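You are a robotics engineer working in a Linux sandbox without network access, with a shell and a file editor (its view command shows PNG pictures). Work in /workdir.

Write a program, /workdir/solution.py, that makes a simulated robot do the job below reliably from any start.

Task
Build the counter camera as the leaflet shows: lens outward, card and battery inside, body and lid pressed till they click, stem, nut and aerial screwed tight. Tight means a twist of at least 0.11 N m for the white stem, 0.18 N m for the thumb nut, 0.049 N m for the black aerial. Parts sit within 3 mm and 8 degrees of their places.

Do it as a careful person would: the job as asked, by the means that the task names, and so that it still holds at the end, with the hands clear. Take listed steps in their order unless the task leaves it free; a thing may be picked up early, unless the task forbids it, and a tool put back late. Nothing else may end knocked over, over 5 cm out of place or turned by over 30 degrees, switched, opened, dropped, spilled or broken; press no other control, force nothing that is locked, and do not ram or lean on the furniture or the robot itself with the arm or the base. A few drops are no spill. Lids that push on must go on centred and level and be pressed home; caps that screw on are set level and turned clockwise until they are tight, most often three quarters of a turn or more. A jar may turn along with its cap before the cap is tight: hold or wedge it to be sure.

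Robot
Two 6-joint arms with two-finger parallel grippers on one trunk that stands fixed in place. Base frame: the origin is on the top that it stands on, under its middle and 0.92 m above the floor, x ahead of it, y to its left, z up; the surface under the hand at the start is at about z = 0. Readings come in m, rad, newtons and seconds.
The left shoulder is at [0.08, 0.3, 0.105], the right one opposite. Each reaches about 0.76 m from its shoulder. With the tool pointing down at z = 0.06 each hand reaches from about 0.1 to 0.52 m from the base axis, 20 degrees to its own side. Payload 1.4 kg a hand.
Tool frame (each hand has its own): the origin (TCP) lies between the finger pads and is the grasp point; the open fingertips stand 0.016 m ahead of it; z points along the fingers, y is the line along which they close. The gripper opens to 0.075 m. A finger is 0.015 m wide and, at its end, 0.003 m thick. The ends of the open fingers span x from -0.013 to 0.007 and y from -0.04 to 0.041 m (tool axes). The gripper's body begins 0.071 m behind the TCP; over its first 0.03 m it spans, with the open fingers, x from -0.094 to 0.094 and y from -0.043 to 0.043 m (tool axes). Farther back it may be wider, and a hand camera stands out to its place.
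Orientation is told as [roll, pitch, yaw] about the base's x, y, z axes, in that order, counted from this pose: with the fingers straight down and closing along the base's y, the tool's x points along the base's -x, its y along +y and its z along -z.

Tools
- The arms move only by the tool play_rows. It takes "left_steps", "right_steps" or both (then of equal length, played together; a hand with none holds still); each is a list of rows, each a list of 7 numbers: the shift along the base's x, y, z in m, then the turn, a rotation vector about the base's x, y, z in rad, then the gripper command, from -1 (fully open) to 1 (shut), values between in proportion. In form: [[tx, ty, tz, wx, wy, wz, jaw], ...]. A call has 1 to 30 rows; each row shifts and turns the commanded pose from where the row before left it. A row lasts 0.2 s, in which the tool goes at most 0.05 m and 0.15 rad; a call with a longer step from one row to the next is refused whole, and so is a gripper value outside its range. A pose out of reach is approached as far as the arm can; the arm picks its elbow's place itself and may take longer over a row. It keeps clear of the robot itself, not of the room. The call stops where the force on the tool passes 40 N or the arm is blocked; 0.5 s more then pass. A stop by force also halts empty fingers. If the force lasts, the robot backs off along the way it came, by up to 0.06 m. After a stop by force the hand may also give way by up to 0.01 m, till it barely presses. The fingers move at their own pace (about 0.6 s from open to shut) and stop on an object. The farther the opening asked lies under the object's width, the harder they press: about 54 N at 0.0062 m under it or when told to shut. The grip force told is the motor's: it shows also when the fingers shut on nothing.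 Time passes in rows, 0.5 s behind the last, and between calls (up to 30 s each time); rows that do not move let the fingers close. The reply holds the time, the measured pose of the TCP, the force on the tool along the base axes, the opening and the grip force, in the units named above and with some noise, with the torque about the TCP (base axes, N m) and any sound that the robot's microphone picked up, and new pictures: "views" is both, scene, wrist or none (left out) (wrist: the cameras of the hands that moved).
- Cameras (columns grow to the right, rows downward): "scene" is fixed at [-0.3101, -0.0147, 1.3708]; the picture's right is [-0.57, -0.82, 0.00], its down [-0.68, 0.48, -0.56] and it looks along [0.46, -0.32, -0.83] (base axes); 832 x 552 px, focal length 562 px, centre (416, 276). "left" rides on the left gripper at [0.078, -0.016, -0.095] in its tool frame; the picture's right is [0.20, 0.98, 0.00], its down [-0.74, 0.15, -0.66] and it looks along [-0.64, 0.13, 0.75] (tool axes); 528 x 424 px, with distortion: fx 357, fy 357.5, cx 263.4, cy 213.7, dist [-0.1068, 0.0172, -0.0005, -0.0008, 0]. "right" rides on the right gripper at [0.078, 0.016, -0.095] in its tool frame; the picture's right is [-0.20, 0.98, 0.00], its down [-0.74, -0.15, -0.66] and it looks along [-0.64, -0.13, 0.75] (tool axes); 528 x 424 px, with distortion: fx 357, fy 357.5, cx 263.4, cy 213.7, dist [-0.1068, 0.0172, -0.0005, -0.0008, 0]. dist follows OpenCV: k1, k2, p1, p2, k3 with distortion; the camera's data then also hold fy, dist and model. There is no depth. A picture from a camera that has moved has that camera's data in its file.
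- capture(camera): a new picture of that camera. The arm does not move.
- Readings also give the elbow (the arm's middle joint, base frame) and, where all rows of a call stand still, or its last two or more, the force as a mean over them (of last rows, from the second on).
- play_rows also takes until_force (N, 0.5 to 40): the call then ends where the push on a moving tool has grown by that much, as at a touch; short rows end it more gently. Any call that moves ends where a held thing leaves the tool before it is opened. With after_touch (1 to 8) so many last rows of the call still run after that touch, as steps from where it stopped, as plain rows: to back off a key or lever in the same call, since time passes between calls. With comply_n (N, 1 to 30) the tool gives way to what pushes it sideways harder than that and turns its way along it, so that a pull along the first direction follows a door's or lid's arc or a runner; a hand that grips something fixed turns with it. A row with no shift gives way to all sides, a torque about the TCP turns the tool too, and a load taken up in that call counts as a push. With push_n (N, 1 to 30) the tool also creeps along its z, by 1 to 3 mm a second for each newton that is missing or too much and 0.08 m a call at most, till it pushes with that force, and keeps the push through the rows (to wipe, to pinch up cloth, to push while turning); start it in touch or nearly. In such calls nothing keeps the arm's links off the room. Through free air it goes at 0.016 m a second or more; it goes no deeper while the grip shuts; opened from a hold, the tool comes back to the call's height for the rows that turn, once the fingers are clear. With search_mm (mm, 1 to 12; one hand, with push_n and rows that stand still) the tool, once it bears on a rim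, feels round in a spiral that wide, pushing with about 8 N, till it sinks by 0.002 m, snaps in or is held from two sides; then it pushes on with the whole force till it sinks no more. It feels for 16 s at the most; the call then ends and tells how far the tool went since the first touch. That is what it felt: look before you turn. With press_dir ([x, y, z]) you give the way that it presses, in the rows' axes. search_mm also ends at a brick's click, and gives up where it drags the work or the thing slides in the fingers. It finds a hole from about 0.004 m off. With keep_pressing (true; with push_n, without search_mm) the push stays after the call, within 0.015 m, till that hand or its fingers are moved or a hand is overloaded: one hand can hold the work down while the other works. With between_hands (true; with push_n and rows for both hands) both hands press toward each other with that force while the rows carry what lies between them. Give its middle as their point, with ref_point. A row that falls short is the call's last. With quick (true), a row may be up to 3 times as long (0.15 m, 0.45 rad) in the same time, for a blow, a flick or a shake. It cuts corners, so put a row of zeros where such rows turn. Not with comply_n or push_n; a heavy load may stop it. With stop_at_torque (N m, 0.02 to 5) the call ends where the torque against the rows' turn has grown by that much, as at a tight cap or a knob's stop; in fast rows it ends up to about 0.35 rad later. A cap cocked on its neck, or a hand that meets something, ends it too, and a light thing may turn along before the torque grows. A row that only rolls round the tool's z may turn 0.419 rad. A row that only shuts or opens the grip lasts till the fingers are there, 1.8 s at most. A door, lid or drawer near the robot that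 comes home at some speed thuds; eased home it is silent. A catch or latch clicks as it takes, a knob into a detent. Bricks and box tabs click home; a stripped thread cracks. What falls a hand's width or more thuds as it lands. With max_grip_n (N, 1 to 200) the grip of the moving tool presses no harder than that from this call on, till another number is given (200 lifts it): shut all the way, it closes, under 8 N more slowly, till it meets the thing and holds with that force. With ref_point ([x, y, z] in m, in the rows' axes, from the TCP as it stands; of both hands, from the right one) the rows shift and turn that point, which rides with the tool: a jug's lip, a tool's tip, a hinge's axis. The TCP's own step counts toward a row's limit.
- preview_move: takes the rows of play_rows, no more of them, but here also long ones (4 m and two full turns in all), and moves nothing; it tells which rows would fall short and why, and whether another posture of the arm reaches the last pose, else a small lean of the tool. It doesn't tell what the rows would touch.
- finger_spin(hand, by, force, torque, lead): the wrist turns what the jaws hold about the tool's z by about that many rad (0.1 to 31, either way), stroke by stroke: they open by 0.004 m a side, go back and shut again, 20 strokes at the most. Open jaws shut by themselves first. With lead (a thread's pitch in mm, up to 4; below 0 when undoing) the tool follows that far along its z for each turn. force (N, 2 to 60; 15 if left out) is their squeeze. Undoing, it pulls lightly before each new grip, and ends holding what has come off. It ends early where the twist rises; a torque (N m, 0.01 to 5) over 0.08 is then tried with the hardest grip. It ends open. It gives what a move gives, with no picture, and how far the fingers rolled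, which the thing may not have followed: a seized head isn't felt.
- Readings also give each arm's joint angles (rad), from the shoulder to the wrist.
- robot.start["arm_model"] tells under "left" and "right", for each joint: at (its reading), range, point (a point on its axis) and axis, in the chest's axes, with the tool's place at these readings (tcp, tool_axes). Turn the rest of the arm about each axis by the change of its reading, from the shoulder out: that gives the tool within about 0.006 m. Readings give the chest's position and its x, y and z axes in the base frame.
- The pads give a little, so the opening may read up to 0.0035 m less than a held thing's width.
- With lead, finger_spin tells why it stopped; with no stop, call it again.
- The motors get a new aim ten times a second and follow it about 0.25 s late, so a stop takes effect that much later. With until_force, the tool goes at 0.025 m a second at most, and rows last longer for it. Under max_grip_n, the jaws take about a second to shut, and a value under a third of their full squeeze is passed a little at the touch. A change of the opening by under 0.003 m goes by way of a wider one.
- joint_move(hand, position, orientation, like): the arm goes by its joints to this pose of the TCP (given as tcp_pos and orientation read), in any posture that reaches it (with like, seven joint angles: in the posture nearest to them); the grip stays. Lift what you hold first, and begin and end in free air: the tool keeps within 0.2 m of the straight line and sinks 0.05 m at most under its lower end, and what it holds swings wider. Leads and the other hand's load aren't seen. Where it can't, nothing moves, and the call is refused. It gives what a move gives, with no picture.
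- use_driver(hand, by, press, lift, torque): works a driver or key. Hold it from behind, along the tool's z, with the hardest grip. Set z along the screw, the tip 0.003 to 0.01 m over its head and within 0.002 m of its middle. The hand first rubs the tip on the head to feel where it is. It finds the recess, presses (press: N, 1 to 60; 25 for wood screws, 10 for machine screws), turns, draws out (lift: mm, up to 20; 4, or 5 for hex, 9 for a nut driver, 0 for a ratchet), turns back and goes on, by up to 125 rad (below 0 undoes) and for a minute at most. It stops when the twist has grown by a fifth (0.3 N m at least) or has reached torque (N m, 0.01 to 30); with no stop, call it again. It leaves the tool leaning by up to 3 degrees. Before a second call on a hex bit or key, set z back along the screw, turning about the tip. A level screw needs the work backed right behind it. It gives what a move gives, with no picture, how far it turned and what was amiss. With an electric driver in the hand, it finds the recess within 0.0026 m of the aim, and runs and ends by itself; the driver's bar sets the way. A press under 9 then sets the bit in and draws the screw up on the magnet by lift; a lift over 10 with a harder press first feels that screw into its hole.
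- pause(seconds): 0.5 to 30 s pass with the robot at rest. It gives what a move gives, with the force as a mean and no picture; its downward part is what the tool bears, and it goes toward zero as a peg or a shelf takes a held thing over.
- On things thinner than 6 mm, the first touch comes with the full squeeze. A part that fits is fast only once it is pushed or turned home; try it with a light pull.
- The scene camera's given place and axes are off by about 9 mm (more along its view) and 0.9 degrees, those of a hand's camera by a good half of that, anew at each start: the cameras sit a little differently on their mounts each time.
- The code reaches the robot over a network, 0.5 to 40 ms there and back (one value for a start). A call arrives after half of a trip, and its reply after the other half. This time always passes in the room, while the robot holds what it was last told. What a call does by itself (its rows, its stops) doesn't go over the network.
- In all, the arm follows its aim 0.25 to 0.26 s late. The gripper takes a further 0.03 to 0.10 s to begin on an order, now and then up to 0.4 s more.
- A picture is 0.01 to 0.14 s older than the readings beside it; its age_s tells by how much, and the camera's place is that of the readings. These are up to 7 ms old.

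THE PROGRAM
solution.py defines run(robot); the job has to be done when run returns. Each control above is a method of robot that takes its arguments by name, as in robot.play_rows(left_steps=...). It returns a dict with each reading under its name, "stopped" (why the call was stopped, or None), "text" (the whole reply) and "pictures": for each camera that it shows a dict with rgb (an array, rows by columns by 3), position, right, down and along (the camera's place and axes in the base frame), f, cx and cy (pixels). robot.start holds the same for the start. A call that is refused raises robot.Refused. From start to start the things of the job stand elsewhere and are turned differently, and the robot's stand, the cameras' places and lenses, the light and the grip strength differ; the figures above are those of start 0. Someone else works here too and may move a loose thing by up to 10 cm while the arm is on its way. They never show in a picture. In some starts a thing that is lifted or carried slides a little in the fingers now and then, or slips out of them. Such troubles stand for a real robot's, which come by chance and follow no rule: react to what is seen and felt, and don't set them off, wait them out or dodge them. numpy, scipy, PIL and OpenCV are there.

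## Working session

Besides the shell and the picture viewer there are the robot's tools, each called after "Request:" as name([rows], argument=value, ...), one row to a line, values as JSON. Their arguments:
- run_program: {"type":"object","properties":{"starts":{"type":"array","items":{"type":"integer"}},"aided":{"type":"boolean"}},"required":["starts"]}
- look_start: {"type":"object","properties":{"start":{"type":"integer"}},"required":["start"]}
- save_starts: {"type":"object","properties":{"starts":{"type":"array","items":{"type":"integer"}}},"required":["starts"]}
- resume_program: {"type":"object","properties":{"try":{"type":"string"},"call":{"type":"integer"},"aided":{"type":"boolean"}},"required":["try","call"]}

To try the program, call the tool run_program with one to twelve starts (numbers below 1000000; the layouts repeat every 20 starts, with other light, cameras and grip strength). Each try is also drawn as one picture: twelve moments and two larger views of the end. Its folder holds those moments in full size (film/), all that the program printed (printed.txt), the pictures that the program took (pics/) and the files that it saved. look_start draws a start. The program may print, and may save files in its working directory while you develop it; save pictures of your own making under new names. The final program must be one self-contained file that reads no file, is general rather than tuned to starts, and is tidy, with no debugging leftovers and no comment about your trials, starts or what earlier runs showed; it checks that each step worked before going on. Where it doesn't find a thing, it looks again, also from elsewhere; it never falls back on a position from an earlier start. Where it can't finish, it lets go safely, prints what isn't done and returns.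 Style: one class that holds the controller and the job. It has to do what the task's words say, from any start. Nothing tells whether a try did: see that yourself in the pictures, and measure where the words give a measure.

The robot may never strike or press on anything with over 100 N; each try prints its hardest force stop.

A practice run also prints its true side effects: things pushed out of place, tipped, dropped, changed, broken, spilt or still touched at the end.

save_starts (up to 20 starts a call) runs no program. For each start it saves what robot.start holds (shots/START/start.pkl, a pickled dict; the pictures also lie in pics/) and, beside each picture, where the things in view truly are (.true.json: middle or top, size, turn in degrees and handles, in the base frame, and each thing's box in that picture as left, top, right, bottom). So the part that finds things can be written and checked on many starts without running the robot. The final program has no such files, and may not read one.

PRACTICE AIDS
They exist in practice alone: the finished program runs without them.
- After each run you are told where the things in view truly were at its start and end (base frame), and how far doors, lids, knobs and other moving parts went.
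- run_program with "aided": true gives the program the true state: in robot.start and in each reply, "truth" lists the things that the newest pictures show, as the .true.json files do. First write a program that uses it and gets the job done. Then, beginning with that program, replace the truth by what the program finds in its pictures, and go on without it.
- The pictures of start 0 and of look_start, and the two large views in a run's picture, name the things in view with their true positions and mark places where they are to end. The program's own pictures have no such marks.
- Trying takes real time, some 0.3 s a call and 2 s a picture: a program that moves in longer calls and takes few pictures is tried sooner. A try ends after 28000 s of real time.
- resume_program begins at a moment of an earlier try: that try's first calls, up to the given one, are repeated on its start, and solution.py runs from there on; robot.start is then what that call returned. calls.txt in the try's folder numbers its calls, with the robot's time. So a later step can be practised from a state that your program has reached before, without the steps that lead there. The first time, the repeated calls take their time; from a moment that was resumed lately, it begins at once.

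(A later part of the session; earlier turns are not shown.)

```bash
cd /workdir; cat src/b_find.py
```

```text
    # ------------------------------------------------------------ finding

    def is_lost(self, name):
        return self.trust.get(self.root(name), 1) <= 0

    def balance(self, hand, pic, screens):
        """Tells a picture's tints against those of the bare counter."""
        bare = self.unhidden(pic, place(inv(self.where((hand, 'camera'))), COUNTER), screens)
        samples = self.arms[hand].counter_tints
        if len(bare) > 25:
            samples.append(np.median(sample(pic.tints, project(pic, bare)), axis=0))
        pic.tints -= np.median(samples[-1 if len(bare) > 80 else -5:] or pic.tints.reshape(-1, 3), axis=0)

    def unhidden(self, pic, points, screens, name=None):
        points, screen = points[in_view(pic, points)], self.screen_for(name, screens)
        return points[~behind_solids(points, screen.planes).any(1) & ~behind_balls(points, screen.balls)]

    def colour_check(self, name, pic, frame, screens):
        """What share of a thing would show at a pose in camera axes, and how much of that has its colour."""
        points = self.unhidden(pic, place(frame, SHAPES[name].inner), screens, name)
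        match = likeness(name, sample(pic.tints, project(pic, points))).mean() if len(points) else 0
        return len(points) / len(SHAPES[name].inner), match

    def review(self, hand, pic, fits, screens):
        """Raises the trust in the places of things that a picture bears out, and lowers it for those it belies."""
        for name in self.known:
            if self.parent[name] is not None:
                continue
            needed = .55 if self.trust[name] >= 2 else RECOGNISED
            if any(fits[rider].good and fits[rider].quality > needed for rider in self.riders(name) if rider in fits):
                self.trust[name] = min(max(self.trust[name], 0) + 1, 4)
            elif name in fits:
                shown, match = self.colour_check(name, pic, self.relation(name, (hand, 'camera'))[0], screens)
                if shown > .4 and (self.trust[name] < 2 or fits[name].quality < .45):
                    self.trust[name] -= 4 if match < .12 else 1

    def settled(self, name):
        """The things whose places stand firm while this one is searched for."""
        return [other for other in self.known if other not in (name, RIVALS.get(name)) and not self.is_lost(other)]

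    def explained(self, name, hand, pic):
        """The pixels that show the fingers or a settled thing."""
        back = inv(self.where((hand, 'camera')))
        mask = silhouette(pic, self.form(hand), back @ self.where(hand))
        mask[int(.87 * len(mask)):] = True
        for other in self.settled(name):
            covered = silhouette(pic, SHAPES[other], back @ self.where(other))
            mask[covered] |= likeness(other, pic.tints[covered]) > .3
        return mask

    def may_stand(self, name, frames):
        """Which poses of a thing lie on a free part of the counter."""
        middles = place(frames, SHAPES[name].middle[None])[..., 0, :]
        free = (np.abs(middles[..., 1]) < .55) & (middles[..., 0] > .03) & (middles[..., 0] < .7)
        if name == 'leaflet':
            return free & (frames[..., 0, 1] > .97)
        free &= middles[..., 0] < .6
        for other in self.settled(name):
            if other != 'board' and (name, other) != ('card', 'block'):
                free &= distances(SHAPES[other], self.where(other), middles) > 0
        return free

    def evidence(self, name, pic, explained):
        """For each pixel, how much it speaks for a thing: a patch of its colour, not much larger than it is."""
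        match = likeness(name, pic.tints) * ~explained
        size = int(SHAPES[name].radius * pic.focal[0] / (150 * MM))
        match = cv2.morphologyEx(match, cv2.MORPH_CLOSE, np.ones((min(size // 5 + 1, 31),) * 2))
        around = cv2.blur(match, (2 * size, 2 * size), borderType=cv2.BORDER_CONSTANT) * (size < 200)
        return np.where(explained, np.maximum(match - .3, 0), match - .3 - .8 * around)

    def guesses(self, name, hand, pic):
        """A few poses on the counter at which a thing would cover a patch of its own colour."""
        form, camera, draw = SHAPES[name], self.where((hand, 'camera')), self.random
        evidence = self.evidence(name, pic, self.explained(name, hand, pic))
        pixels = np.argwhere(evidence > .1)[:, ::-1]
        if len(pixels) < 30:
            return []

        def score(frames):
            points = place(inv(camera) @ frames, form.inner).reshape(-1, len(form.inner), 3)
            values = sample(evidence, project(pic, points))[..., 0] * in_view(pic, points)
            if name == 'leaflet':
                facing = unit(np.cross(points[:, 1] - points[:, 0], points[:, 2] - points[:, 0]))
                values = values * np.abs(points @ facing[..., None])[..., 0] * .15 / norm(points, axis=2) ** 3
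            return np.where(self.may_stand(name, frames), values.mean(1).reshape(frames.shape[:-2]), -1)

        count = 4000
        frames = yawed(draw.uniform(0, 2 * np.pi, count)) @ draw.choice(self.rests(name), count)
        anchors = place(frames, draw.choice(form.inner, (count, 1)))[:, 0]
        sight = rays(pic, draw.choice(pixels, count)) @ camera[:3, :3].T
        lengths = (anchors[:, 2] - camera[2, 3]) / np.minimum(sight[:, 2], -1e-6)
        frames[:, :3, 3] += camera[:3, 3] + sight * lengths[:, None] - anchors
        frames = frames[(lengths > .08) & (lengths < .45) & self.may_stand(name, frames)][:1500]
        if not len(frames):
            return []
        frames, seeds = frames[np.argsort(-score(frames))], []
        while len(frames) and len(seeds) < 8:
            seeds.append(frames[0])
            middles = place(frames, form.middle[None])[:, 0]
            frames = frames[norm(middles - middles[0], axis=1) > .6 * form.girth]
        seeds = np.array(seeds)
        for scale in form.girth * np.array([.2, .15, .1, .06, .04, .02]):
            dx, dy, dz = draw.normal(size=(3, len(seeds), 40, 1)) * scale * (np.arange(40) > 0)[:, None]
            middles = place(seeds, form.middle[None])
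            trials = pose(middles + dx * X + dy * Y, 1.5 * dz / form.radius * Z) @ pose(-middles) @ seeds[:, None]
            seeds = trials[np.arange(len(seeds)), score(trials).argmax(1)]
        scores, kept = score(seeds), []
        for k in np.argsort(-scores):
            if scores[k] > .04 and all(norm(gap(seeds[k], other)[:3]) > .4 * form.girth for other in kept):
                kept.append(seeds[k])
        return kept[:3]

    def rests(self, name):
        return [np.eye(4)]

    def suppose(self, name, hand, pic, screens, guess):
        """Fits a thing to a picture in each of the turns in which it looks like a guess; returns the credible fits."""
        form, back = SHAPES[name], inv(self.where((hand, 'camera')))
        middle, fits = place(guess, form.middle[None])[0], []
        around = middle * (1, 1, 0) + yawed(spaced(0, 2 * np.pi, 24))[:, :3, 0] * (.7 * form.girth + 6 * MM)
        blue = likeness('board', sample(pic.tints, project(pic, place(back, around)))).mean()
        deviation = np.r_[(2 + 40 * form.radius,) * 2, .3, 2, 2, 150 * (name not in ROUND)]
        if name in SEATS and name != 'body' and blue > .1:
            eye = inv(back)[:3, 3]
            guess = pose((eye - middle) * (8 * MM - min(guess[2, 3], 8 * MM)) / (eye - middle)[2]) @ guess
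            middle, deviation[2:5] = place(guess, form.middle[None])[0], (4, *[150 if middle[2] < 15 * MM else 20] * 2)
        for turn in np.linspace(0, 2 * np.pi, LOOK_ALIKES.get(name, 1), endpoint=False):
            frame = pose(middle, turn * Z) @ pose(-middle) @ guess
            about = inv(frame) @ pose(middle)
            fit = self.fit(name, hand, pic, screens, guess=Record(frame=frame, spread=noise(deviation, about)))
            if fit is not None:
                fit.shown, match = self.colour_check(name, pic, fit.frame, screens)
                fit.merit = fit.quality - 5 / fit.count - .005 * fit.surprise
                fit.supposed, fit.deviation, fit.about = frame, np.r_[40, 40, deviation[2:] * (1, 1, 1, 2)], about
                if match > .25 and fit.good and (name != 'leaflet' or self.shows_side(pic, fit)):
                    fits.append(fit)
        return fits

    @staticmethod
    def shows_side(pic, fit):
        """Whether a fit of the leaflet takes in one of its sides, and not just lines that are printed on it."""
        inside, outside = (likeness('leaflet', sample(pic.tints, fit.seen.pixels + k * fit.seen.normal))
                           for k in (-6, 8))
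        return (fit.hits & (np.abs(fit.seen.tangent[:, 0]) < .5) & (inside > outside + .3)).sum() > 7

    def adopt(self, name, hand, fit):
        """Takes a fit to show where a thing stands; a round foot is taken to have kept its turn."""
        turn = heading(inv(fit.supposed) @ self.where(name)) if name == 'foot' else 0
        self.believe(name, None, fit.supposed, fit.deviation, fit.about)
        self.absorb(name, hand, fit)
        self.turn_frame(name, turn)
        self.trust[name] = 1

    def search_bearing(self, hand, pic):
        """Searches a picture for the way in which the arm points from the stem, with all that it carries."""
        name, before, merits = 'body' if 'body' in self.mounted else 'arm', self.value['arm'], {0: RECOGNISED - .05}
        swing = (0, 0, 0, 0, 0, 130)
        for turn in np.arange(1, 24) * 15 * DEG:
            self.value['arm'] = yawed(turn) @ before
            fit = self.fit(name, hand, pic, self.screens(hand), self.doubts('arm', swing, BOSS))
            if fit is not None and fit.good:
                merits[turn] = fit.quality - 5 / fit.count - .005 * fit.surprise
        turn = max(merits, key=merits.get)
        self.value['arm'] = yawed(turn) @ before
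        if turn:
            self.loosen('arm', swing, BOSS)
            self.study(hand, pic)

    def search(self, hand, pic, fits):
        """Searches a picture for the things whose places are not known, or whose turn it does not bear out."""
        swinging = [fits[name] for name in self.riders('arm') if name in fits and name in self.mounted]
        if swinging and not any(fit.good for fit in swinging) and not self.is_lost('foot'):
            self.search_bearing(hand, pic)
        for name in COLOURS:
            askew = name in LOOK_ALIKES and name in fits and fits[name].quality < .8 and fits[name].count > 50
            if self.parent[name] is not None or not (self.is_lost(name) or askew):
                continue
            planes, balls = self.screens(hand)
            screens = {key: planes[key] for key in self.settled(name) + list(SIDE)}, balls
            guesses = self.guesses(name, hand, pic) if self.is_lost(name) else [self.where(name)]
            found = [fit for guess in guesses for fit in self.suppose(name, hand, pic, screens, guess)]
            best = max(found, key=lambda fit: fit.merit, default=None)
            if best is None or best.merit < RECOGNISED - .05 or best.shown < LEAST_SHOWN.get(name, .75):
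                continue
            points = place(self.where((hand, 'camera')) @ best.frame, SHAPES[name].inner)
            ousted = [other for other in (name, RIVALS.get(name)) if other in self.known and not self.is_lost(other)
                      and distances(SHAPES[other], self.where(other), points).min() < 0]
            if all(other in fits and self.parent[other] is None and best.merit > fits[other].quality for other in ousted):
                for other in ousted:
                    self.known.remove(other)
                    self.trust[other] = 0
                self.adopt(name, hand, best)
```

```bash
cd /workdir; cat src/c_motion.py
```

```text
    def look(self, *hands, searching=False):
        """Corrects the belief by a picture from each hand; tells for the things in sight whether they are borne out."""
        seen = {}
        for hand in hands:
            pic = self.snap(hand)
            fits = self.study(hand, pic)
            seen.update({name: fit.good for name, fit in fits.items()
                         if (fit.good or fit.count > 30) and not seen.get(name)})
            if searching:
                self.search(hand, pic, fits)
        return seen

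    def snap(self, hand):
        return picture(self.call('capture', camera=hand)['pictures'][hand])

    # ------------------------------------------------------------ room

    def riders(self, name):
        """A thing and all that is mounted on it."""
        return [name] + [rider for other in self.known if self.parent[other] == name for rider in self.riders(other)]

    def load(self, hand):
        """Points on all that a hand carries, in its tool frame."""
        return np.vstack([np.zeros((0, 3))] + [place(self.relation(name, hand)[0], SHAPES[name].skin)
                                               for name in self.riders(hand)[1:]])

    def surroundings(self, hand=None, without=()):
        """Shapes and poses of all that stands on the counter, less what the hand carries."""
        skipped = (self.riders(hand) if hand else []) + list(without)
        return [(SHAPES[name], self.where(name)) for name in self.known if name not in skipped] + self.zones

    def room(self, hand, q, width=None, load=None, things=None):
        """The least clearance at each posture, for the fingers with their load and for the arm."""
        arm = self.arms[hand]
        tool, balls = self.posture(hand, np.reshape(q, (-1, 6)))
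        skin = np.vstack([fingers(round(width or arm.width, 3)).skin, self.load(hand) if load is None else load])
        points = np.concatenate([balls, place(tool, skin)], 1)
        free = points[..., 2].copy()
        for form, frame in self.surroundings(hand) if things is None else things:
            free = np.minimum(free, distances(form, frame, points))
        count = len(arm.radii)
        gripper = slice(count - len(GRIPPER), count)
        upper_arm = norm(balls[:, gripper, None] - balls[:, None, :3], axis=-1) - arm.radii[:3] + 10 * MM
        free[:, gripper] = np.minimum(free[:, gripper], upper_arm.min(-1))
        return free[:, count:].min(1), (free[:, :count] - arm.radii).min(1)

    def is_sound(self, hand, q):
        """Which postures keep the wrist from locking, and lie well off those that the robot has refused."""
        away = norm(q[..., None, :] - self.arms[hand].refused, axis=-1)
        return (np.abs(q[..., 4] - np.pi / 2) < 1.22) & (away > .3).all(-1)

    def cover(self, hand, q):
        """Balls that cover an arm with its fingers and load at each posture."""
        arm = self.arms[hand]
        tool, balls = self.posture(hand, np.reshape(q, (-1, 6)))
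        skin = np.vstack([fingers(round(arm.width, 3)).skin[::9], self.load(hand)[::12]])
        return np.concatenate([balls, place(tool, skin)], 1), np.r_[arm.radii, np.full(len(skin), 8 * MM)]

    def apart(self, hand, q):
        """The clearance at each posture from the other arm and from the postures that it has claimed."""
        mate = self.arms[OTHER[hand]]
        points, radii = self.cover(hand, q)
        free = np.full(len(points), np.inf)
        others, sizes = self.cover(OTHER[hand], np.vstack([mate.q, mate.claim]))
        for centres in others:
            gaps = cdist(points.reshape(-1, 3), centres) - sizes
            free = np.minimum(free, (gaps.min(1).reshape(len(points), -1) - radii).min(1))
        return free - 8 * MM

    def claim(self, hand, postures):
        """Keeps the other arm out of the postures in which a hand is about to work."""
        arm, mate = self.arms[hand], OTHER[hand]
        self.arms[mate].claim, arm.claim = np.zeros((2, 0, 6))
        if self.apart(hand, postures).min() < 10 * MM:
            self.park(mate)
        arm.claim = np.reshape(postures, (-1, 6))

    def between(self, start, end, step=.05):
        count = int(np.abs(end - start).max() / step) + 1
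        return start + np.outer(np.arange(1, count + 1) / count, end - start)

    def route(self, hand, goal, width):
        """Postures to pass on a free way to the goal, high over the counter; None if there is none."""
        arm, things = self.arms[hand], self.surroundings(hand)
        ends, load = np.array([arm.q, goal]), self.load(hand)
        load = np.vstack([load, load[::2] - SAG * self.where(hand)[2, :3]])

        def free(q):
            return np.min([*self.room(hand, q, width, load, things), self.apart(hand, q)], axis=0)

        places, slack = self.posture(hand, ends)[0][:, :3, 3], free(ends) - 1.5 * MM

        def passable(q):
            tool = self.posture(hand, q)[0]
            away = norm(tool[:, None, :3, 3] - places, axis=2)
            needed = np.minimum((slack + .15 * away).min(1), 16 * MM)
            aside = norm(tool[:, None, :2, 3] - places[:, :2], axis=2)
            high = np.minimum((places[:, 2] + .8 * aside - 10 * MM).min(1), .12)
            return (free(q) > needed) & (tool[:, 2, 3] > high)

        def clear(start, end):
            stretch = (end - start) * min(1, .15 / np.abs(end - start).max().clip(MM))
            legs = (start, end, .05), (start, start + stretch, .015), (end - stretch, end, .015)
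            return all(passable(self.between(*leg)).all() for leg in legs)

        if clear(*ends):
            return [goal]
        raised = self.posture(hand, ends)[0][:, None] + lifted(np.linspace(.02, .12, 4)) - np.eye(4)
        above = self.joints_for(hand, raised, ends[:, None])[0].reshape(-1, 6)
        mixes = ends[0] + self.random.random((300, 1)) * (ends[1] - ends[0])
        scatter = self.random.normal(size=(300, 6)) * (.3, .35, .35, .4, .4, .5) * np.linspace(.3, 1.5, 300)[:, None]
        stops = np.vstack([above, mixes + scatter - (0, .15, .1, .1, 0, 0), REST])
        stops = stops.clip(arm.limits[0] + .08, arm.limits[1] - .08)
        stops = stops[passable(stops)]
        nodes = np.vstack([ends, stops])
        lengths = norm((nodes[:, None] - nodes) * (1.5, 1.5, 1.2, .8, .6, .4), axis=2) + .1
        checked = set()
        for _ in range(250):
            before = shortest_path(lengths, indices=0, return_predecessors=True)[1]
            way = [1]
            while way[-1] > 0:
                way.append(before[way[-1]])
            if way[-1] < 0:
                break
            blocked = next((leg for leg in zip(way, way[1:])
                            if leg not in checked and not (clear(*nodes[list(leg)]) and not checked.add(leg))), None)
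            if blocked is None:
                return list(nodes[way[-2::-1]])
            lengths[blocked] = lengths[blocked[::-1]] = np.inf
        return None

    # ------------------------------------------------------------ moving

    def call(self, tool, **arguments):
        reply = getattr(self.robot, tool)(**arguments)
        if 'left_tcp_pos' in reply:
            self.take_readings(reply)
            sounds = ' '.join(re.findall(r'heard: (.*)', reply['text']))
            self.latches += sounds.count('snap') - sounds.count('pop')
        return reply

    def rows(self, hand, postures):
        """Rows that take the commanded pose through the postures, and the pose where they end."""
        arm = self.arms[hand]
        poses = np.concatenate([[arm.aim], self.chain(hand, np.array(postures) + arm.trim).tool])
        turns = rotvec(poses[1:] @ inv(poses[:-1]))
        shifts = np.diff(poses[:, :3, 3], axis=0)
        parts = np.ceil(np.maximum(norm(shifts, axis=1) / .049, norm(turns, axis=1) / .148)).clip(1).astype(int)
        rows = np.c_[shifts / parts[:, None], turns / parts[:, None], np.full(len(parts), 1 - 2 * arm.jaw / OPEN)]
        return np.repeat(rows, parts, axis=0), poses[-1]

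    def play(self, hand, postures, **options):
        """Moves through the postures; tells whether the arm got to the end."""
        arm = self.arms[hand]
        rows, arm.aim = self.rows(hand, postures)
        for first in range(0, len(rows), 30):
            reply = self.call('play_rows', **{hand + '_steps': rows[first:first + 30].tolist()}, **options)
            if re.search('commanded pose|out of reach', reply['text']):
                arm.aim, arm.trim, arm.tied = self.read_pose(hand), np.zeros(6), False
                if 'out of reach' in reply['text']:
                    arm.refused = np.vstack([arm.refused, postures[-1]])
                if arm.holds and 'left the tool' in reply['text']:
                    self.lose(hand)
                return False
        return True

    def commanded(self, hand):
        arm = self.arms[hand]
        return self.ideal_joints(hand, arm.aim, arm.q)[0] - arm.trim

    def travel(self, hand, goal, jaw=None):
        """Takes the arm to a posture by a free way; the other arm makes room if need be, unless it is at work."""
        arm = self.arms[hand]
        width = arm.width if arm.holds else max(arm.width, jaw or 0)
        way = self.route(hand, goal, width)
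        if way is None and not len(self.arms[OTHER[hand]].claim) and self.park(OTHER[hand]):
            way = self.route(hand, goal, width)
        if way is None:
            return False
        arm.trim = np.zeros(6)
        postures, start = [], self.commanded(hand)
        for end in way:
            fine = np.vstack([start, self.between(start, end, .02)])
            tools = self.chain(hand, fine).tool
            steps = np.abs(gap(tools[:-1], tools[1:]))
            pace = np.maximum(norm(steps[:, :3], axis=1) / .04, norm(steps[:, 3:], axis=1) / .135).max() * len(steps)
            count = int(pace) + 2
            postures += list(start + np.outer(np.r_[(np.arange(1, count) - .4) / (count - .8), 1], end - start))
            start = end
        jaw = arm.jaw if arm.holds or jaw is None else jaw
        arm.jaw = max(arm.jaw, jaw)
        if not self.play(hand, postures + [goal]):
            return False
        if not arm.tied:
            self.tie(hand)
        return jaw == arm.jaw or self.set_jaw(hand, jaw)

    def tie(self, hand):
        """Makes the commanded pose, which a stop leaves a little uncertain, a known one again."""
        arm = self.arms[hand]
        turn = Rotation.from_matrix((arm.aim @ FINGERS_DOWN)[:3, :3]).as_euler('xyz')
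        with contextlib.suppress(self.robot.Refused):
            self.call('joint_move', hand=hand, position=arm.aim[:3, 3].tolist(), orientation=turn.tolist(),
                      like=self.reply[hand + '_joint angles'])
            arm.tied = True

    def park(self, hand):
        """Takes an arm out of the way; tells whether it had to move for that."""
        arm = self.arms[hand]
        arm.claim = np.zeros((0, 6))
        if norm(arm.q - REST) < .1 or self.route(hand, REST, arm.width) is None:
            return False
        return self.travel(hand, REST)

    def line(self, hand, target, step=10 * MM, **options):
        """Moves the tool straight to a true pose, or as far as it reaches; tells whether it got there."""
        start = self.commanded(hand)
        begin = self.posture(hand, start)[0]
        way = gap(begin, target)
        count = int(max(norm(way[:3]) / step, norm(way[3:]) / .1)) + 1
        shares = np.arange(1, count + 1)[:, None] / count
        postures, margins = self.joints_for(hand, begin @ pose(shares * way[:3], shares * way[3:]), start)
        reached, (low, high) = np.cumprod(margins > -.5) > 0, self.arms[hand].limits
        return reached[0] and self.play(hand, postures[reached].clip(low + .02, high - .02), **options) and reached[-1]

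    def settle(self, hand, target, point=PAD, tolerance=.8 * MM, tries=5):
        """Nudges the command till the readings put a point of the tool where the target has it."""
        arm = self.arms[hand]
        goal = self.joints_for(hand, target, arm.q)[0]
        for _ in range(tries):
            miss = place(self.where(hand), point[None]) - place(target, point[None])
            if norm(miss * (1, 1, .5)) < tolerance and norm(gap(self.where(hand), target)[3:]) < .02:
                return True
            arm.trim = (self.commanded(hand) + arm.trim - goal + .9 * (goal - arm.q)).clip(-.02, .02)
            self.play(hand, [goal])
        return False

    def bear(self, hand, posture, force, point=PAD):
        """Leans the soft arm from a posture so that a point of the tool bears straight down with that force."""
        now = self.chain(hand, posture)
        levers = np.cross(now.axes, place(now.tool, point[None])[0] - now.points)[:, 2]
        self.arms[hand].trim = np.zeros(6)
        self.play(hand, self.between(self.commanded(hand), posture - force * levers / STIFFNESS, .012))

    def ascend(self, hand, height):
        """Raises the tool straight up, and makes up for what it falls short."""
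        target = lifted(height) @ self.where(hand)
        self.line(hand, target)
        short = target[2, 3] - self.where(hand)[2, 3]
        if short > 4 * MM:
            self.line(hand, lifted(short) @ target)

    def set_jaw(self, hand, width, **options):
        self.arms[hand].jaw = min(width, OPEN)
        return self.play(hand, [self.commanded(hand)], **options)

    def wake(self):
        """Raises both hands from where they start and takes them aside."""
        for hand in SIDE:
            self.line(hand, lifted(28 * MM) @ self.where(hand))
            self.play(hand, list(self.between(self.commanded(hand), REST, .06)))
            self.tie(hand)

    # ------------------------------------------------------------ viewpoints

    def viewpoints(self, hand, point, distance, elevation, rows=(70, 150), count=900):
        """Postures with room around them from which a hand's camera sees a point."""
        draw = self.random.uniform
        up, about = draw(*elevation, count) * DEG, draw(-np.pi, np.pi, count)
        sight = np.c_[np.cos(up) * np.cos(about), np.cos(up) * np.sin(about), -np.sin(up)]
        ray = rays(self.lens, np.c_[draw(230, 300, count), draw(*rows, count)])
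        axis = np.cross(ray, sight)
        aimed = pose(turn=unit(axis) * np.arctan2(norm(axis, axis=1), (ray * sight).sum(1))[:, None])
        cameras = pose(point - sight * draw(*distance, (count, 1)), sight * draw(-np.pi, np.pi, (count, 1))) @ aimed
        tools = cameras @ inv(self.value[hand, 'camera'])
        q, margins = self.joints_for(hand, tools)
        kept = np.flatnonzero((margins > .08) & self.is_sound(hand, q) & (tools[:, 2, 3] > .1))
        if len(kept):
            kept = kept[np.min([*self.room(hand, q[kept], OPEN), self.apart(hand, q[kept])], axis=0) > 22 * MM]
        return q[kept], cameras[kept]

    def view(self, hand, name, crossed):
        """Goes to where a camera best sees a part at its seat, across the present line of sight of a hand's camera."""
        arm, seat = self.arms[hand], SEATS[name]
        point = place(self.seat(name), np.array([[*GRIPS[name].at[:2], seat.entry]]) * MM)[0]
        blind = unit((self.where((crossed, 'camera'))[:3, 3] - point) * (1, 1, .2))
        postures, cameras = self.viewpoints(hand, point, (.13, .33), (8, 65), (40, 190), 4000)
        screens, back = self.screens(hand), self.where((hand, 'camera'))
        about = adjoint(inv(self.where(name)) @ pose(point))
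        sight = cameras[:, :3, 3] - point
        crossing = norm(np.cross(unit(sight), blind), axis=1)
        order = np.argsort(norm(sight, axis=1) / .1 - 2 * crossing + .3 * norm(postures - arm.q, axis=1))[:30]
        worth = []
        for q, camera in zip(postures[order], cameras[order]):
            change = inv(camera) @ back
            planes = {key: p if key == hand else moved_planes(p, change, 0) for key, p in screens[0].items()}
            moved = planes, np.c_[place(change, screens[1][:, :3]), screens[1][:, 3]]
            blur = np.zeros((6, 6))
            for thing in (name, seat.on):
                seen = outline(self.lens, SHAPES[thing], inv(camera) @ self.where(thing), self.screen_for(thing, moved))
                rows = seen.rows[seen.rim] @ adjoint(inv(self.where(thing)) @ self.where(name)) @ about
                blur += inv(rows.T @ rows + np.diag(1 / np.square([4e-3] * 3 + [.05] * 3)))
            own = blind @ self.where(name)[:3, :3]
            worth.append(-np.log(own @ blur[:3, :3] @ own + .1 * blur[:3, :3].trace()) - .15 * norm(q - arm.q))
        return any(self.travel(hand, postures[order[k]], OPEN) for k in np.argsort(worth)[::-1][:3])

    def glance(self, interest):
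        """Looks from where a free hand sees most of the counter's cells of interest; returns the cells seen."""
        options = []
        for hand, arm in self.arms.items():
            points = self.random.choice(COUNTER, 1500, p=interest / interest.sum())
            mate = self.arms[OTHER[hand]]
            balls = self.posture(OTHER[hand], mate.q)[1]
            for q, camera in list(zip(*self.viewpoints(hand, points, (.24, .36), (45, 85), count=len(points))))[:60]:
                cells = place(inv(camera), COUNTER)
                seen = (np.abs(project(self.lens, cells) - (264, 125)) < (215, 85)).all(1) & (norm(cells, axis=1) < .4)
                seen[seen] = ~behind_balls(cells[seen], np.c_[place(inv(camera), balls), mate.radii])
                way = norm(q - arm.q)
                if way > .2:
                    options.append((interest @ seen / (2 + way) * (.2 if arm.holds else 1), hand, q, seen))
        for _, hand, q, seen in sorted(options, key=lambda option: -option[0])[:4]:
            if self.travel(hand, q, OPEN):
                self.look(hand, searching=True)
                return seen
        for hand in SIDE:
            self.park(hand)
        return np.zeros(len(COUNTER), bool)

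    def find(self, *names):
        """Looks around, first near their last places, till two pictures agree on where each of these things is."""
        unseen = np.ones(len(COUNTER))
        for _ in range(30 + 4 * len(names)):
            missing = [name for name in names if self.trust[self.root(name)] < 2]
            if not missing:
                return
            interest = unseen * (1 if any(map(self.is_lost, missing)) else 1e-3)
            for name in set(missing) & set(self.known):
                away = distances(SHAPES[name], self.where(name), COUNTER)
                near = away < away.min() + 15 * MM
                interest += 8 * unseen * (away < .11) if self.is_lost(name) else 40 * near / near.sum() * unseen ** .3
            for arm in self.arms.values():
                arm.claim = np.zeros((0, 6))
            unseen[self.glance(interest)] *= .25
        raise RuntimeError('found no ' + ' and no '.join(missing))

    def survey(self):
        """Finds all things of the job, keeping high over the counter till their places are known."""
        with contextlib.suppress(RuntimeError):
            self.find(*SHAPES)
        self.find('leaflet', 'foot', *SEATS)
        edge = min(place(self.where(name), SHAPES[name].corners)[:, 1].min() for name in SEATS) - 30 * MM
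        self.zones = [(zone, np.eye(4)) for zone in KEEP_OUT] + [(GOODS, pose(min(edge, -.28) * Y))]
```

```bash
cd /workdir; cat src/d_plan.py
```

```text
    # ------------------------------------------------------------ planning

    def ease(self, hand, tools, widths, things, load=np.zeros((0, 3))):
        """How well each column of tool poses suits a hand with its jaws so wide; below 0: not at all."""
        q, margins = self.joints_for(hand, tools)
        ease = np.minimum(margins.min(0) - .05, .25) / .25
        ease[~self.is_sound(hand, q).all(0)] = -1
        widths = np.broadcast_to(widths, ease.shape)
        for width in np.unique(widths):
            chosen = np.flatnonzero((ease > 0) & (widths == width))
            if len(chosen):
                tips, arm = self.room(hand, q[:, chosen], min(width, OPEN), load, things)
                free = np.minimum((tips + 2 * MM) / (4 * MM), arm / (12 * MM)).reshape(len(tools), -1).min(0)
                ease[chosen] = np.minimum(ease[chosen], free - .4)
        return ease

    def pick_ease(self, hand, name, frame, things):
        """How well each grip suits a part that lies at a pose."""
        ways = grips(name)
        tools = lifted(np.array([0, HOVER, max(HOVER + SAG, clearing(name))]))[:, None] @ frame @ ways.tools
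        return self.ease(hand, tools, ways.widths + 2 * GAPE, things)

    def seat_ease(self, hand, name, frame, things):
        """How well each grip suits for taking a part down to its seat, in the best of its turns."""
        ways, seat = grips(name), SEATS[name]
        rises = np.array([seat.drop * MM, max(seat.hover * MM, seat.drop * MM + clearing(name))])
        ease = self.ease(hand, frame @ lifted(rises)[:, None] @ ways.tools, ways.widths + GAPE, things)
        alike = np.abs(wrapped(ways.yaws[:, None] - ways.yaws, seat.period * DEG)) < 1e-3
        return np.where(alike & (ways.pitches[:, None] == ways.pitches), ease, -1).max(1)

    def stroke_plan(self, name):
        """The hand and the tool poses, in clockwise order, for the longest stroke around a part on its seat."""
        ways, things, plans = grips(name), self.surroundings(without=[name]), []
        over, longest = clearing(name), 3 if name in self.done else 10
        tools = pose(self.seat(name)[:3, 3]) @ lifted(np.array([0, 5 * MM, over]))[:, None] @ ways.tools
        for hand in SIDE:
            ease, access = (self.ease(hand, poses, ways.widths + 2 * GAPE, things) for poses in (tools[:2], tools[2:]))
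            for pitch in np.unique(ways.pitches):
                ring = np.tile(np.flatnonzero(ways.pitches == pitch)[::-1], 2)
                for first, length in itertools.product(range(len(ALL_ROUND)), range(3, longest + 1)):
                    run = ring[first:first + length]
                    if ease[run].min() > .2 and access[run].max() > 0:
                        worth = np.log(length) + .3 * ease[run].min() + .1 * ease[run].mean() - pitch
                        plans.append(Record(hand=hand, tools=ways.tools[run], over=over, door=access[run].argmax(),
                                            worth=worth))
        require(plans, f'no hand has room to turn the {name}')
        return max(plans, key=lambda plan: plan.worth)

    def bearing_worth(self, bearing, lying):
        """How well the rest of the job goes with the arm pointing that way; lying tells how the parts can be taken."""
        frames = {'foot': pose(self.where('foot')[:3, 3], bearing * Z)}
        stand, worth = self.surroundings(without=SEATS), 0
        for name, seat in SEATS.items():
            frames[name] = frames[seat.on] @ pose(np.multiply(seat.at, MM))
            if name in lying:
                later = list(SEATS)[list(SEATS).index(name) + 1:]
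                things = stand + [(SHAPES[other], self.where(other)) for other in later]
                seated = np.array([self.seat_ease(hand, name, frames[name], things) for hand in SIDE])
                direct, relayed = (np.where(ease > 0, ease - grips(name).costs, -4).max()
                                   for ease in (np.minimum(seated, lying[name]), seated))
                aside = norm(self.where(name)[:2, 3] - frames['arm'][:2, 3] + .03 * frames['arm'][:2, 1])
                worth += max(direct, relayed - (4 if name == 'card' else .7)) - (name != 'arm') * max(0, 3 - aside / .033)
            stand = stand + [(SHAPES[name], frames[name])]
        return worth

    def choose_bearing(self):
        """Turns the frame of the round stem, and with it all later seats, the way that suits best with room to spare."""
        lying = {name: [self.pick_ease(hand, name, self.where(name), self.surroundings(without=[name])) for hand in SIDE]
                 for name in SEATS if name not in ('stem', 'nut')}
        bearings = np.arange(24) * 15 * DEG
        worth = np.array([self.bearing_worth(bearing, lying) for bearing in bearings])
        worth = sum(weight * np.roll(worth, shift) for shift, weight in ((-1, .4), (0, 1), (1, .8), (2, .3)))
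        self.turn_frame('stem', bearings[worth.argmax()] - heading(self.where('stem')))

    def turn_frame(self, name, angle):
        """Takes the frame of a symmetric thing to be turned about its axis."""
        self.value[name] = self.value[name] @ yawed(angle)

    def transfer_plan(self, name):
        """The hand and grip to take a part with, and a place to set it down on the way if it needs one."""
        things, costs = self.surroundings(without=[name]), grips(name).costs
        lying = np.array([self.pick_ease(hand, name, self.where(name), things) for hand in SIDE])
        seated = np.array([self.seat_ease(hand, name, self.seat(name), things) for hand in SIDE])

        def best(first, second):
            ease = np.minimum(first, second)
            worth = np.where(ease > 0, ease - costs, -9)
            side, choice = np.unravel_index(worth.argmax(), worth.shape)
            return Record(hand=list(SIDE)[side], choice=choice, worth=worth.max(), relay=None)

        plans = [best(lying, seated)]
        if plans[0].worth < .1 and name != 'card':
            for spot in self.free_spots(name, things):
                relay = np.array([self.pick_ease(hand, name, spot, things) for hand in SIDE])
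                plan = best(lying, relay)
                plan.relay, plan.worth = spot, min(plan.worth, best(relay, seated).worth) - .7
                plans.append(plan)
        plan = max(plans, key=lambda plan: plan.worth)
        require(plan.worth > -5, f'no hand gets the {name} to its seat')
        return plan

    def easiest(self, tools, widths, things, costs):
        """The hand and the index of the tool pose that is easiest to come down to from above."""
        tools = lifted(np.array([0, HOVER, 2.5 * HOVER]))[:, None] @ tools
        ease = np.array([self.ease(hand, tools, widths, things) for hand in SIDE])
        require(ease.max() > 0, 'no hand has room to get there')
        way = np.array([norm(gap(self.where(hand), tools[0])[:, 3:], axis=1) for hand in SIDE])
        side, choice = np.unravel_index(np.where(ease > 0, ease - costs - .05 * way, -9).argmax(), ease.shape)
        return list(SIDE)[side], choice

    def free_spots(self, name, things, count=40):
        """Poses on the bare counter, in reach of the arms, where a part has room around it."""
        spots = np.c_[self.random.uniform((.17, -.17), (.45, .35), (600, 2)), np.zeros(600)]
        columns = spots[:, None] + np.outer([5, 40, 100, 150], MM * Z)
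        free = np.min([distances(form, frame, columns).min(1) for form, frame in things], axis=0)
        spots = spots[np.argsort(-np.minimum(free - SHAPES[name].radius, 40 * MM), kind='stable')[:count]]
        return pose(spots, np.outer(self.random.uniform(0, 2 * np.pi, count), Z))

    def seat(self, name):
        """The pose of a part that sits in its place."""
        return self.where(SEATS[name].on) @ pose(np.multiply(SEATS[name].at, MM))
```

```bash
cd /workdir; cat src/e_job.py
```

```text
    # ------------------------------------------------------------ handling

    def headroom(self, name, tool):
        """How far open fingers at a tool pose have to rise to be well clear of a part."""
        top = place(self.where(name), SHAPES[name].corners)[:, 2].max()
        return np.clip(top - place(tool, PAD[None])[0, 2] + 1.4 * HOVER, HOVER, 80 * MM)

    def arrive(self, hand, tools, jaw=None):
        """Travels to the first of the tool poses, and keeps the other arm clear of them all."""
        postures = self.joints_for(hand, tools)[0]
        self.claim(hand, postures)
        require(self.travel(hand, postures[0], jaw), f'the {hand} arm found no free way')

    def confirm(self, name, hand):
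        """Looks at a part that a hand is about to touch; if it is not there, it has to be found anew."""
        if not self.look(hand, searching=True).get(name):
            self.trust[self.root(name)] = min(self.trust[self.root(name)], 1)
            raise RuntimeError(f'the {name} was not where it had been seen')

    def grasp(self, hand, name, grip, width):
        """Comes down on a part and shuts the fingers on it, with the tool at a pose in the part's frame."""
        arm = self.arms[hand]
        planned = self.where(name)
        rise = self.headroom(name, planned @ grip)
        self.arrive(hand, lifted(np.array([rise, 0])) @ planned @ grip, min(width + 2 * GAPE + 6 * MM, OPEN))
        self.loosen(self.root(name), (1, 1, 0, 0, 0, 0))
        self.confirm(name, hand)
        if norm(gap(planned @ grip, self.where(name) @ grip) * (1, 1, 1, .05, .05, .05)) > 12 * MM:
            raise RuntimeError(f'the {name} has moved')
        self.line(hand, lifted(rise) @ self.where(name) @ grip)
        require(self.line(hand, self.where(name) @ grip, until_force=15), f'the fingers met something at the {name}')
        self.confirm(name, hand)
        self.settle(hand, self.where(name) @ grip, tolerance=1.2 * MM)
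        self.set_jaw(hand, 0, max_grip_n=GRIPS[name].squeeze)
        if not -4.5 * MM < arm.width - width < 2.5 * MM:
            self.set_jaw(hand, width + 2 * GAPE)
            self.trust[self.root(name)] = 1
            raise RuntimeError(f'the fingers missed the {name}')

    def pick(self, hand, name, choice):
        """Takes a part and lifts it; the pads centre it and set it square."""
        grip, pad = grips(name).tools[choice], pose(PAD)
        self.grasp(hand, name, grip, grips(name).widths[choice])
        slip = gap(pad, self.relation(name, hand)[0] @ grip @ pad) * (1, 0, 1, 0, 1, 0)
        self.believe(name, hand, pad @ pose(slip[:3], slip[3:]) @ inv(grip @ pad), IN_HAND, grip @ pad)
        self.arms[hand].holds = name
        self.ascend(hand, HOVER + SAG)

    def let_go(self, hand, parent):
        """Opens the fingers a little; the part stays with the parent."""
        arm = self.arms[hand]
        name, arm.holds = arm.holds, None
        self.hand_over(name, parent)
        self.set_jaw(hand, arm.width + GAPE + 2 * MM)

    def withdraw(self, hand, name):
        self.ascend(hand, self.headroom(name, self.where(hand)))

    def ground(self, name, deviation):
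        """Believes a part to stand on the counter, straight under where it was."""
        frame = self.where(name)
        self.believe(name, None, pose(frame[:3, 3] * (1, 1, 0), heading(frame) * Z), deviation)

    def mislay(self, name):
        """Notes that a part has fallen and has to be searched for."""
        self.ground(name, ON_COUNTER)
        self.trust[name] = 0

    def lose(self, hand):
        name, self.arms[hand].holds = self.arms[hand].holds, None
        self.mislay(name)
        raise RuntimeError(f'the {name} slipped out of the fingers')

    def put_down(self, hand, spot):
        """Sets the held part down on the counter."""
        name = self.arms[hand].holds
        self.arrive(hand, lifted(np.array([HOVER + SAG, 0])) @ spot @ inv(self.value[name]))
        self.look(hand)
        self.line(hand, lifted(-1.5 * MM) @ spot @ inv(self.value[name]), until_force=10)
        self.let_go(hand, None)
        self.ground(name, (3, 3, .3, 2, 2, 50))
        self.withdraw(hand, name)

    def fetch(self, name):
        """Gets a part into a hand in a way that suits its seat; returns that hand."""
        for _ in range(3):
            if self.parent[name] in SIDE:
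                break
            self.find(name, 'foot')
            plan = self.transfer_plan(name)
            self.pick(plan.hand, name, plan.choice)
            if plan.relay is not None:
                self.put_down(plan.hand, plan.relay)
        require(self.parent[name] in SIDE, f'no grip on the {name} suits its seat')
        return self.parent[name]

    # ------------------------------------------------------------ fitting

    def held_over(self, hand, rises):
        """Tool poses that hold the hand's part at these heights over its seat."""
        name = self.arms[hand].holds
        return self.seat(name) @ lifted(rises) @ inv(self.value[name])

    def rise(self, name):
        return gap(self.seat(name), self.where(name))[2]

    def approach(self, hand):
        """Carries the held part over its seat, turned the easiest way; returns the hands whose cameras watch."""
        arm = self.arms[hand]
        name, seat = arm.holds, SEATS[arm.holds]
        rises = np.array([seat.hover * MM + .7 * SAG, seat.drop * MM + clearing(name), seat.entry * MM, seat.drop * MM])
        turns = np.arange(0, 360, seat.period) * DEG
        tools = self.seat(name) @ lifted(rises)[:, None] @ yawed(turns) @ inv(self.value[name])
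        ease = self.ease(hand, tools, arm.width + GAPE, self.surroundings(hand))
        twist = np.abs(self.joints_for(hand, tools[0])[0][:, 5])
        self.turn_frame(name, -turns[(ease - .1 * twist).argmax()])
        self.arrive(hand, self.held_over(hand, rises))
        self.loosen(name, IN_HAND, inv(self.value[name]) @ pose(PAD))
        seen = self.look(hand)
        if not self.view(OTHER[hand], name, hand):
            return [hand]
        if not seen.get(seat.on):
            self.cross_check(OTHER[hand], name)
        return [hand, OTHER[hand]]

    def cross_check(self, hand, name):
        """Looks at a part over its seat, and goes on to where it shows from another side."""
        self.look(hand)
        self.view(hand, name, hand)

    def watch(self, name, cameras):
        """Looks at a part and at what it goes on, which has to be where it is believed to be."""
        seen = self.look(*cameras)
        carriers = self.mounted if SEATS[name].on in ('foot', 'stem') else self.riders('arm')
        verdicts = [seen[other] for other in carriers if other in seen and other != name]
        if verdicts and not any(verdicts):
            self.trust['foot'] = min(self.trust['foot'], 1)
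            raise RuntimeError(f'the {SEATS[name].on} was not where it had been seen')
        return seen.get(name)

    def line_up(self, hand, cameras, aside):
        """Brings the held part to rest just over the mouth of its seat, by what the cameras see."""
        name = self.arms[hand].holds
        entry = SEATS[name].entry * MM
        for clear in (7 * MM, 3 * MM, 3 * MM):
            require(self.watch(name, cameras), f'the {name} was not seen in the fingers')
            miss = gap(aside @ self.seat(name) @ lifted(entry), self.where(name))
            require(norm(miss[:2]) < 2 * HOVER, f'the {name} is not over its seat')
            if norm(miss[:2]) < .8 * MM and miss[2] < 5 * MM and norm(miss[3:]) < .025:
                break
            clear = min(clear, max(miss[2], 3 * MM))
            target = aside @ self.held_over(hand, entry + clear)
            if norm(miss[:3] - clear * Z) > 3 * MM:
                self.line(hand, target, 4 * MM)
            self.settle(hand, target, self.value[name][:3, 3], clear / 5, 3)

    def feel_in(self, hand, aside):
        """Lowers the held part onto the mouth of its seat and bears on it a little; tells whether it sank in."""
        arm = self.arms[hand]
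        name, seat = arm.holds, SEATS[arm.holds]
        inside = (seat.entry - min(3, (seat.entry - seat.drop) / 2)) * MM
        self.line(hand, aside @ self.held_over(hand, (seat.entry - 4) * MM), 2 * MM)
        for force in (5, 8):
            if self.rise(name) > inside:
                self.bear(hand, arm.q, force, self.value[name][:3, 3])
        return self.rise(name) < inside

    def lower(self, hand, cameras):
        """Lets the held part down into its seat; if it lands on the rim, it is tried a little to each side."""
        arm = self.arms[hand]
        name, seat = arm.holds, SEATS[arm.holds]
        for attempt in range(7):
            aside = pose(1.2 * MM * (attempt > 1) * yawed(2.5 * attempt)[:3, 0])
            self.line_up(hand, cameras, aside)
            if self.feel_in(hand, aside):
                if self.rise(name) > (seat.drop + 1) * MM:
                    self.descend(hand, self.rise(name) - seat.drop * MM)
                self.look(*cameras)
                if self.rise(name) < max(seat.drop + 3.5, .5 * seat.entry) * MM:
                    return
            arm.trim = np.zeros(6)
            self.line(hand, lifted((seat.entry + 5) * MM - self.rise(name)) @ self.where(hand))
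            self.loosen(name, IN_HAND, inv(self.value[name]) @ pose(PAD))
            self.jostle()
            if attempt % 2 and len(cameras) > 1:
                self.cross_check(cameras[1], name)
        raise RuntimeError(f'the {name} did not go into its seat')

    def descend(self, hand, depth):
        """Takes a part that has entered its seat straight down from where it is, so as not to pry at the seat."""
        self.arms[hand].trim = np.zeros(6)
        self.line(hand, pose(-depth * self.seat(self.arms[hand].holds)[:3, 2]) @ self.where(hand), 3 * MM, until_force=12)

    def take_seated(self, name, rise, deviation):
        """Believes a part to be centred on its seat; only the stem's frame and the arm are free to turn there."""
        seat = SEATS[name]
        turn = heading(inv(self.seat(name)) @ self.where(name)) * (name in ('stem', 'arm'))
        relative = yawed(turn) @ pose(np.multiply(seat.at, MM)) @ lifted(rise)
        self.believe(name, seat.on, relative, deviation, BOSS if name == 'arm' else np.eye(4))

    def install(self, name):
        """Fetches a part, puts it into its seat and lets go of it."""
        if name in self.mounted:
            return
        hand = self.fetch(name)
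        self.find('foot')
        cameras = self.approach(hand)
        self.lower(hand, cameras)
        if name == 'body':
            require(self.press(hand, PAD, 1), 'the body did not click')
        self.let_go(hand, SEATS[name].on)
        self.take_seated(name, np.clip(self.rise(name), 0, SEATS[name].drop * MM),
                         (.3, .3, 1, 70, 20, 60) if name == 'arm' else (.3, .3, 2.5, 8, 8, 8))
        self.mounted.append(name)
        self.withdraw(hand, name)
        if all(self.look(*cameras).get(name) is False for _ in range(2)) and self.is_gone(name, cameras[-1]):
            self.mounted.remove(name)
            self.mislay(name)
            raise RuntimeError(f'the {name} did not stay on its seat')

    def is_gone(self, name, hand):
        """Whether a camera plainly sees something of another colour where a part should be."""
        pic, screens = self.snap(hand), self.screens(hand)
        self.balance(hand, pic, screens)
        shown, match = self.colour_check(name, pic, self.relation(name, (hand, 'camera'))[0], screens)
        return shown > .4 and match < .12

    # ------------------------------------------------------------ latches

    def press(self, hand, point, latches):
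        """Bears down harder and harder till so many latches have been heard to take; tells whether they have."""
        posture, start = self.arms[hand].q, self.where(hand)
        for force in (4, 8, 12, 15, 18, 20):
            if self.latches >= latches or norm((self.where(hand) - start)[:2, 3]) > 8 * MM:
                break
            self.bear(hand, posture, force, point)
        self.bear(hand, self.arms[hand].q, 0)
        return self.latches >= latches

    def press_lid(self):
        """Presses the middle of the lid with the tips of the shut fingers, which cannot pry at the body."""
        self.find('foot')
        yaws, pitches = np.array(list(itertools.product(np.arange(12) * 30 * DEG, PITCHES))).T
        touches = lifted(SHAPES['lid'].corners[:, 2].max()) @ pointing(yaws, pitches) @ pose(-TIP)
        hand, choice = self.easiest(self.where('lid') @ touches, MM, self.surroundings(without=LATCHED), pitches)
        touch = touches[choice]
        self.arrive(hand, lifted(np.array([HOVER, 0])) @ self.where('lid') @ touch, 0)
        self.confirm('lid', hand)
        self.line(hand, lifted(3 * MM) @ self.where('lid') @ touch)
        self.settle(hand, lifted(2 * MM) @ self.where('lid') @ touch, TIP, 2 * MM, 3)
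        self.line(hand, lifted(-MM) @ self.where('lid') @ touch)
        self.press(hand, TIP, len(LATCHED))
        self.ascend(hand, 2 * HOVER)

    def rearm(self, handle, height):
        """Lifts a part a little and sets it back, without which a latch that has let go does not take again."""
        self.find('foot')
        ways, things = grips(handle), self.surroundings(without=[handle])
        hand, choice = self.easiest(self.where(handle) @ ways.tools, ways.widths + 2 * GAPE, things, ways.costs)
        self.grasp(hand, handle, ways.tools[choice], ways.widths[choice])
        arm, start = self.arms[hand], self.where(hand)[2, 3]
        self.set_jaw(hand, 0, max_grip_n=40)
        posture = arm.q
        for force in range(4, 14):
            if self.where(hand)[2, 3] < start + height:
                self.bear(hand, posture, -force)
        for force in (0, 3) if handle == 'aerial' else (0, 4, 7, 10):
            if self.unlatched():
                self.bear(hand, posture, force)
        self.bear(hand, arm.q, 0)
        self.set_jaw(hand, ways.widths[choice] + 2 * GAPE)
        self.withdraw(hand, handle)

    def unlatched(self):
        return self.latches < sum(name in self.mounted for name in LATCHED)

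    def latch(self):
        """Sees to it that the body and the lid, as far as they are on, have clicked and not come loose since."""
        for handle, height in (None, 0), ('aerial', 8), ('body', 5), ('lid', 5), ('aerial', 10), ('lid', 7):
            if not self.unlatched():
                return
            ready = handle is None or handle in self.mounted and self.attempt(self.rearm, handle, height * MM)
            if ready and self.unlatched() and 'lid' in self.mounted:
                self.press_lid()
        require(not self.unlatched(), 'a latch did not take')

    # ------------------------------------------------------------ screwing

    def ring(self, name, plan, rises):
        """The tool poses of a stroke around a part at these heights over its seat, and their postures."""
        tools = pose(self.seat(name)[:3, 3]) @ lifted(rises * np.ones(len(plan.tools))) @ plan.tools
        return tools, self.joints_for(plan.hand, tools)[0]

    def stroke(self, name, plan, squeeze):
        """Grips a part, turns it clockwise and goes back open; tells whether the twist stopped it at once."""
        hand, width = plan.hand, GRIPS[name].width * MM
        rise = np.clip(self.rise(name), 0, 8 * MM)
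        tools, postures = self.ring(name, plan, rise - np.linspace(0, MM, len(plan.tools)))
        self.settle(hand, tools[0], tolerance=1.2 * MM, tries=3)
        self.set_jaw(hand, 0, max_grip_n=squeeze)
        require(abs(self.arms[hand].width - width) < 5 * MM, f'the fingers missed the {name}')
        self.play(hand, postures[1:], stop_at_torque=THREADS[name].twist)
        stiff = 'torque' in (self.reply['stopped'] or '')
        reached = norm(postures - self.arms[hand].q, axis=1).argmin()
        self.set_jaw(hand, width + 2 * GAPE)
        self.play(hand, self.ring(name, plan, rise)[1][reached::-1])
        self.loosen(name, (0, 0, .7, 0, 0, 0))
        self.jostle()
        if name == 'nut':
            self.loosen('arm', (0, 0, 0, 20, 5, 100), BOSS)
        return stiff and reached < 4

    def screw(self, name):
        """Turns a part, stroke by stroke, till it is down and the twist tells twice running that it is tight."""
        self.find('foot')
        plan = self.stroke_plan(name)
        hand, door, over = plan.hand, plan.door, self.ring(name, plan, plan.over)[0]
        self.arrive(hand, np.concatenate([over[[door]], self.ring(name, plan, 0)[0]]),
                    GRIPS[name].width * MM + 2 * GAPE + 2 * MM)
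        cameras = [hand] + [OTHER[hand]] * self.view(OTHER[hand], name, hand)
        self.watch(name, cameras)
        require(self.line(hand, self.ring(name, plan, self.rise(name))[0][door], until_force=15),
                f'the fingers met something at the {name}')
        self.play(hand, self.ring(name, plan, self.rise(name))[1][door::-1])
        stops, stalled, lowest, tight, bearing = 0, 0, np.inf, False, heading(self.where('arm'))
        for _ in range(45):
            stiff = self.stroke(name, plan, THREADS[name].squeeze * np.clip(stalled / (2.5 * np.pi), 1, 2))
            self.watch(name, cameras)
            stops, stalled = (stops + 1) * stiff, stalled + len(plan.tools) * 15 * DEG
            if self.rise(name) < lowest - .3 * MM:
                lowest, stalled = self.rise(name), 0
            tight = stops > 1 and self.rise(name) < min(stops - .5, 3.5) * MM
            if tight or name in self.done and abs(wrapped(heading(self.where('arm')) - bearing)) > 20 * DEG:
                break
        self.play(hand, self.ring(name, plan, 0)[1][:door + 1])
        self.ascend(hand, plan.over)
        require(tight, f'the {name} did not come tight')
        for part in ['arm'] * (name == 'nut') + [name]:
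            self.take_seated(part, 0, (.3, .3, .5, 8, 8, 30 if part == 'arm' else 8))

    def retighten(self):
        """Tightens the nut again, and the stem through it, if the work on the arm has turned that backwards."""
        if wrapped(self.bearings[-1] - np.array(self.bearings)).max() > 4 * DEG:
            self.done.remove('stem')
            self.persist(self.screw, 'nut')
            self.persist(self.latch)
            self.done.append('stem')

    # ------------------------------------------------------------ the job

    def back_off(self):
        """Lifts any hand that is down among the things, opening it first unless it carries a part."""
        for hand, arm in self.arms.items():
            if min(self.room(hand, arm.q))[0] < 12 * MM:
                arm.trim = np.zeros(6)
                if not arm.holds and arm.jaw < arm.width - MM:
                    self.set_jaw(hand, arm.width + 2 * GAPE)
                self.ascend(hand, 2 * HOVER)
            arm.claim = np.zeros((0, 6))
        self.jostle()

    def attempt(self, step, *arguments):
        """Does a step, or gets back into free air if it breaks off; tells whether it worked."""
        try:
            step(*arguments)
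            return True
        except (RuntimeError, self.robot.Refused) as setback:
            print('Setback:', setback)
        with contextlib.suppress(RuntimeError, self.robot.Refused):
            self.back_off()
        return False

    def persist(self, step, *arguments):
        """Does a step, and begins it anew each time that it breaks off."""
        require(any(self.attempt(step, *arguments) for _ in range(7)), 'too many setbacks')

    def assemble(self, name):
        """Does the leaflet's step for one part."""
        if name == 'arm':
            self.choose_bearing()
        self.persist(self.install, name)
        if name in THREADS:
            self.persist(self.screw, name)
        self.persist(self.latch)
        self.done.append(name)
        if 'nut' in self.done:
            self.bearings.append(heading(self.where('arm')))

    def stand_back(self):
        """Sets down whatever is still in a hand and takes both arms out of the way."""
        for hand, arm in self.arms.items():
            with contextlib.suppress(RuntimeError, self.robot.Refused):
                if arm.holds:
                    name, things = arm.holds, self.surroundings(hand)
                    spots = self.free_spots(name, things)
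                    self.put_down(hand, spots[self.ease(hand, spots[None] @ inv(self.value[name]), arm.width, things).argmax()])
            with contextlib.suppress(RuntimeError, self.robot.Refused):
                self.park(hand)

    def build(self):
        """Does the whole job, or as much of it as can be done, and says what is left."""
        try:
            self.wake()
            self.survey()
            for name in SEATS:
                self.assemble(name)
            self.retighten()
            print('The camera is built.')
        except (RuntimeError, self.robot.Refused) as reason:
            print(f'Giving up: {reason}. Not done:', ', '.join(name for name in SEATS if name not in self.done))
        self.stand_back()


def run(robot):
    CameraBuilder(robot).build()
```

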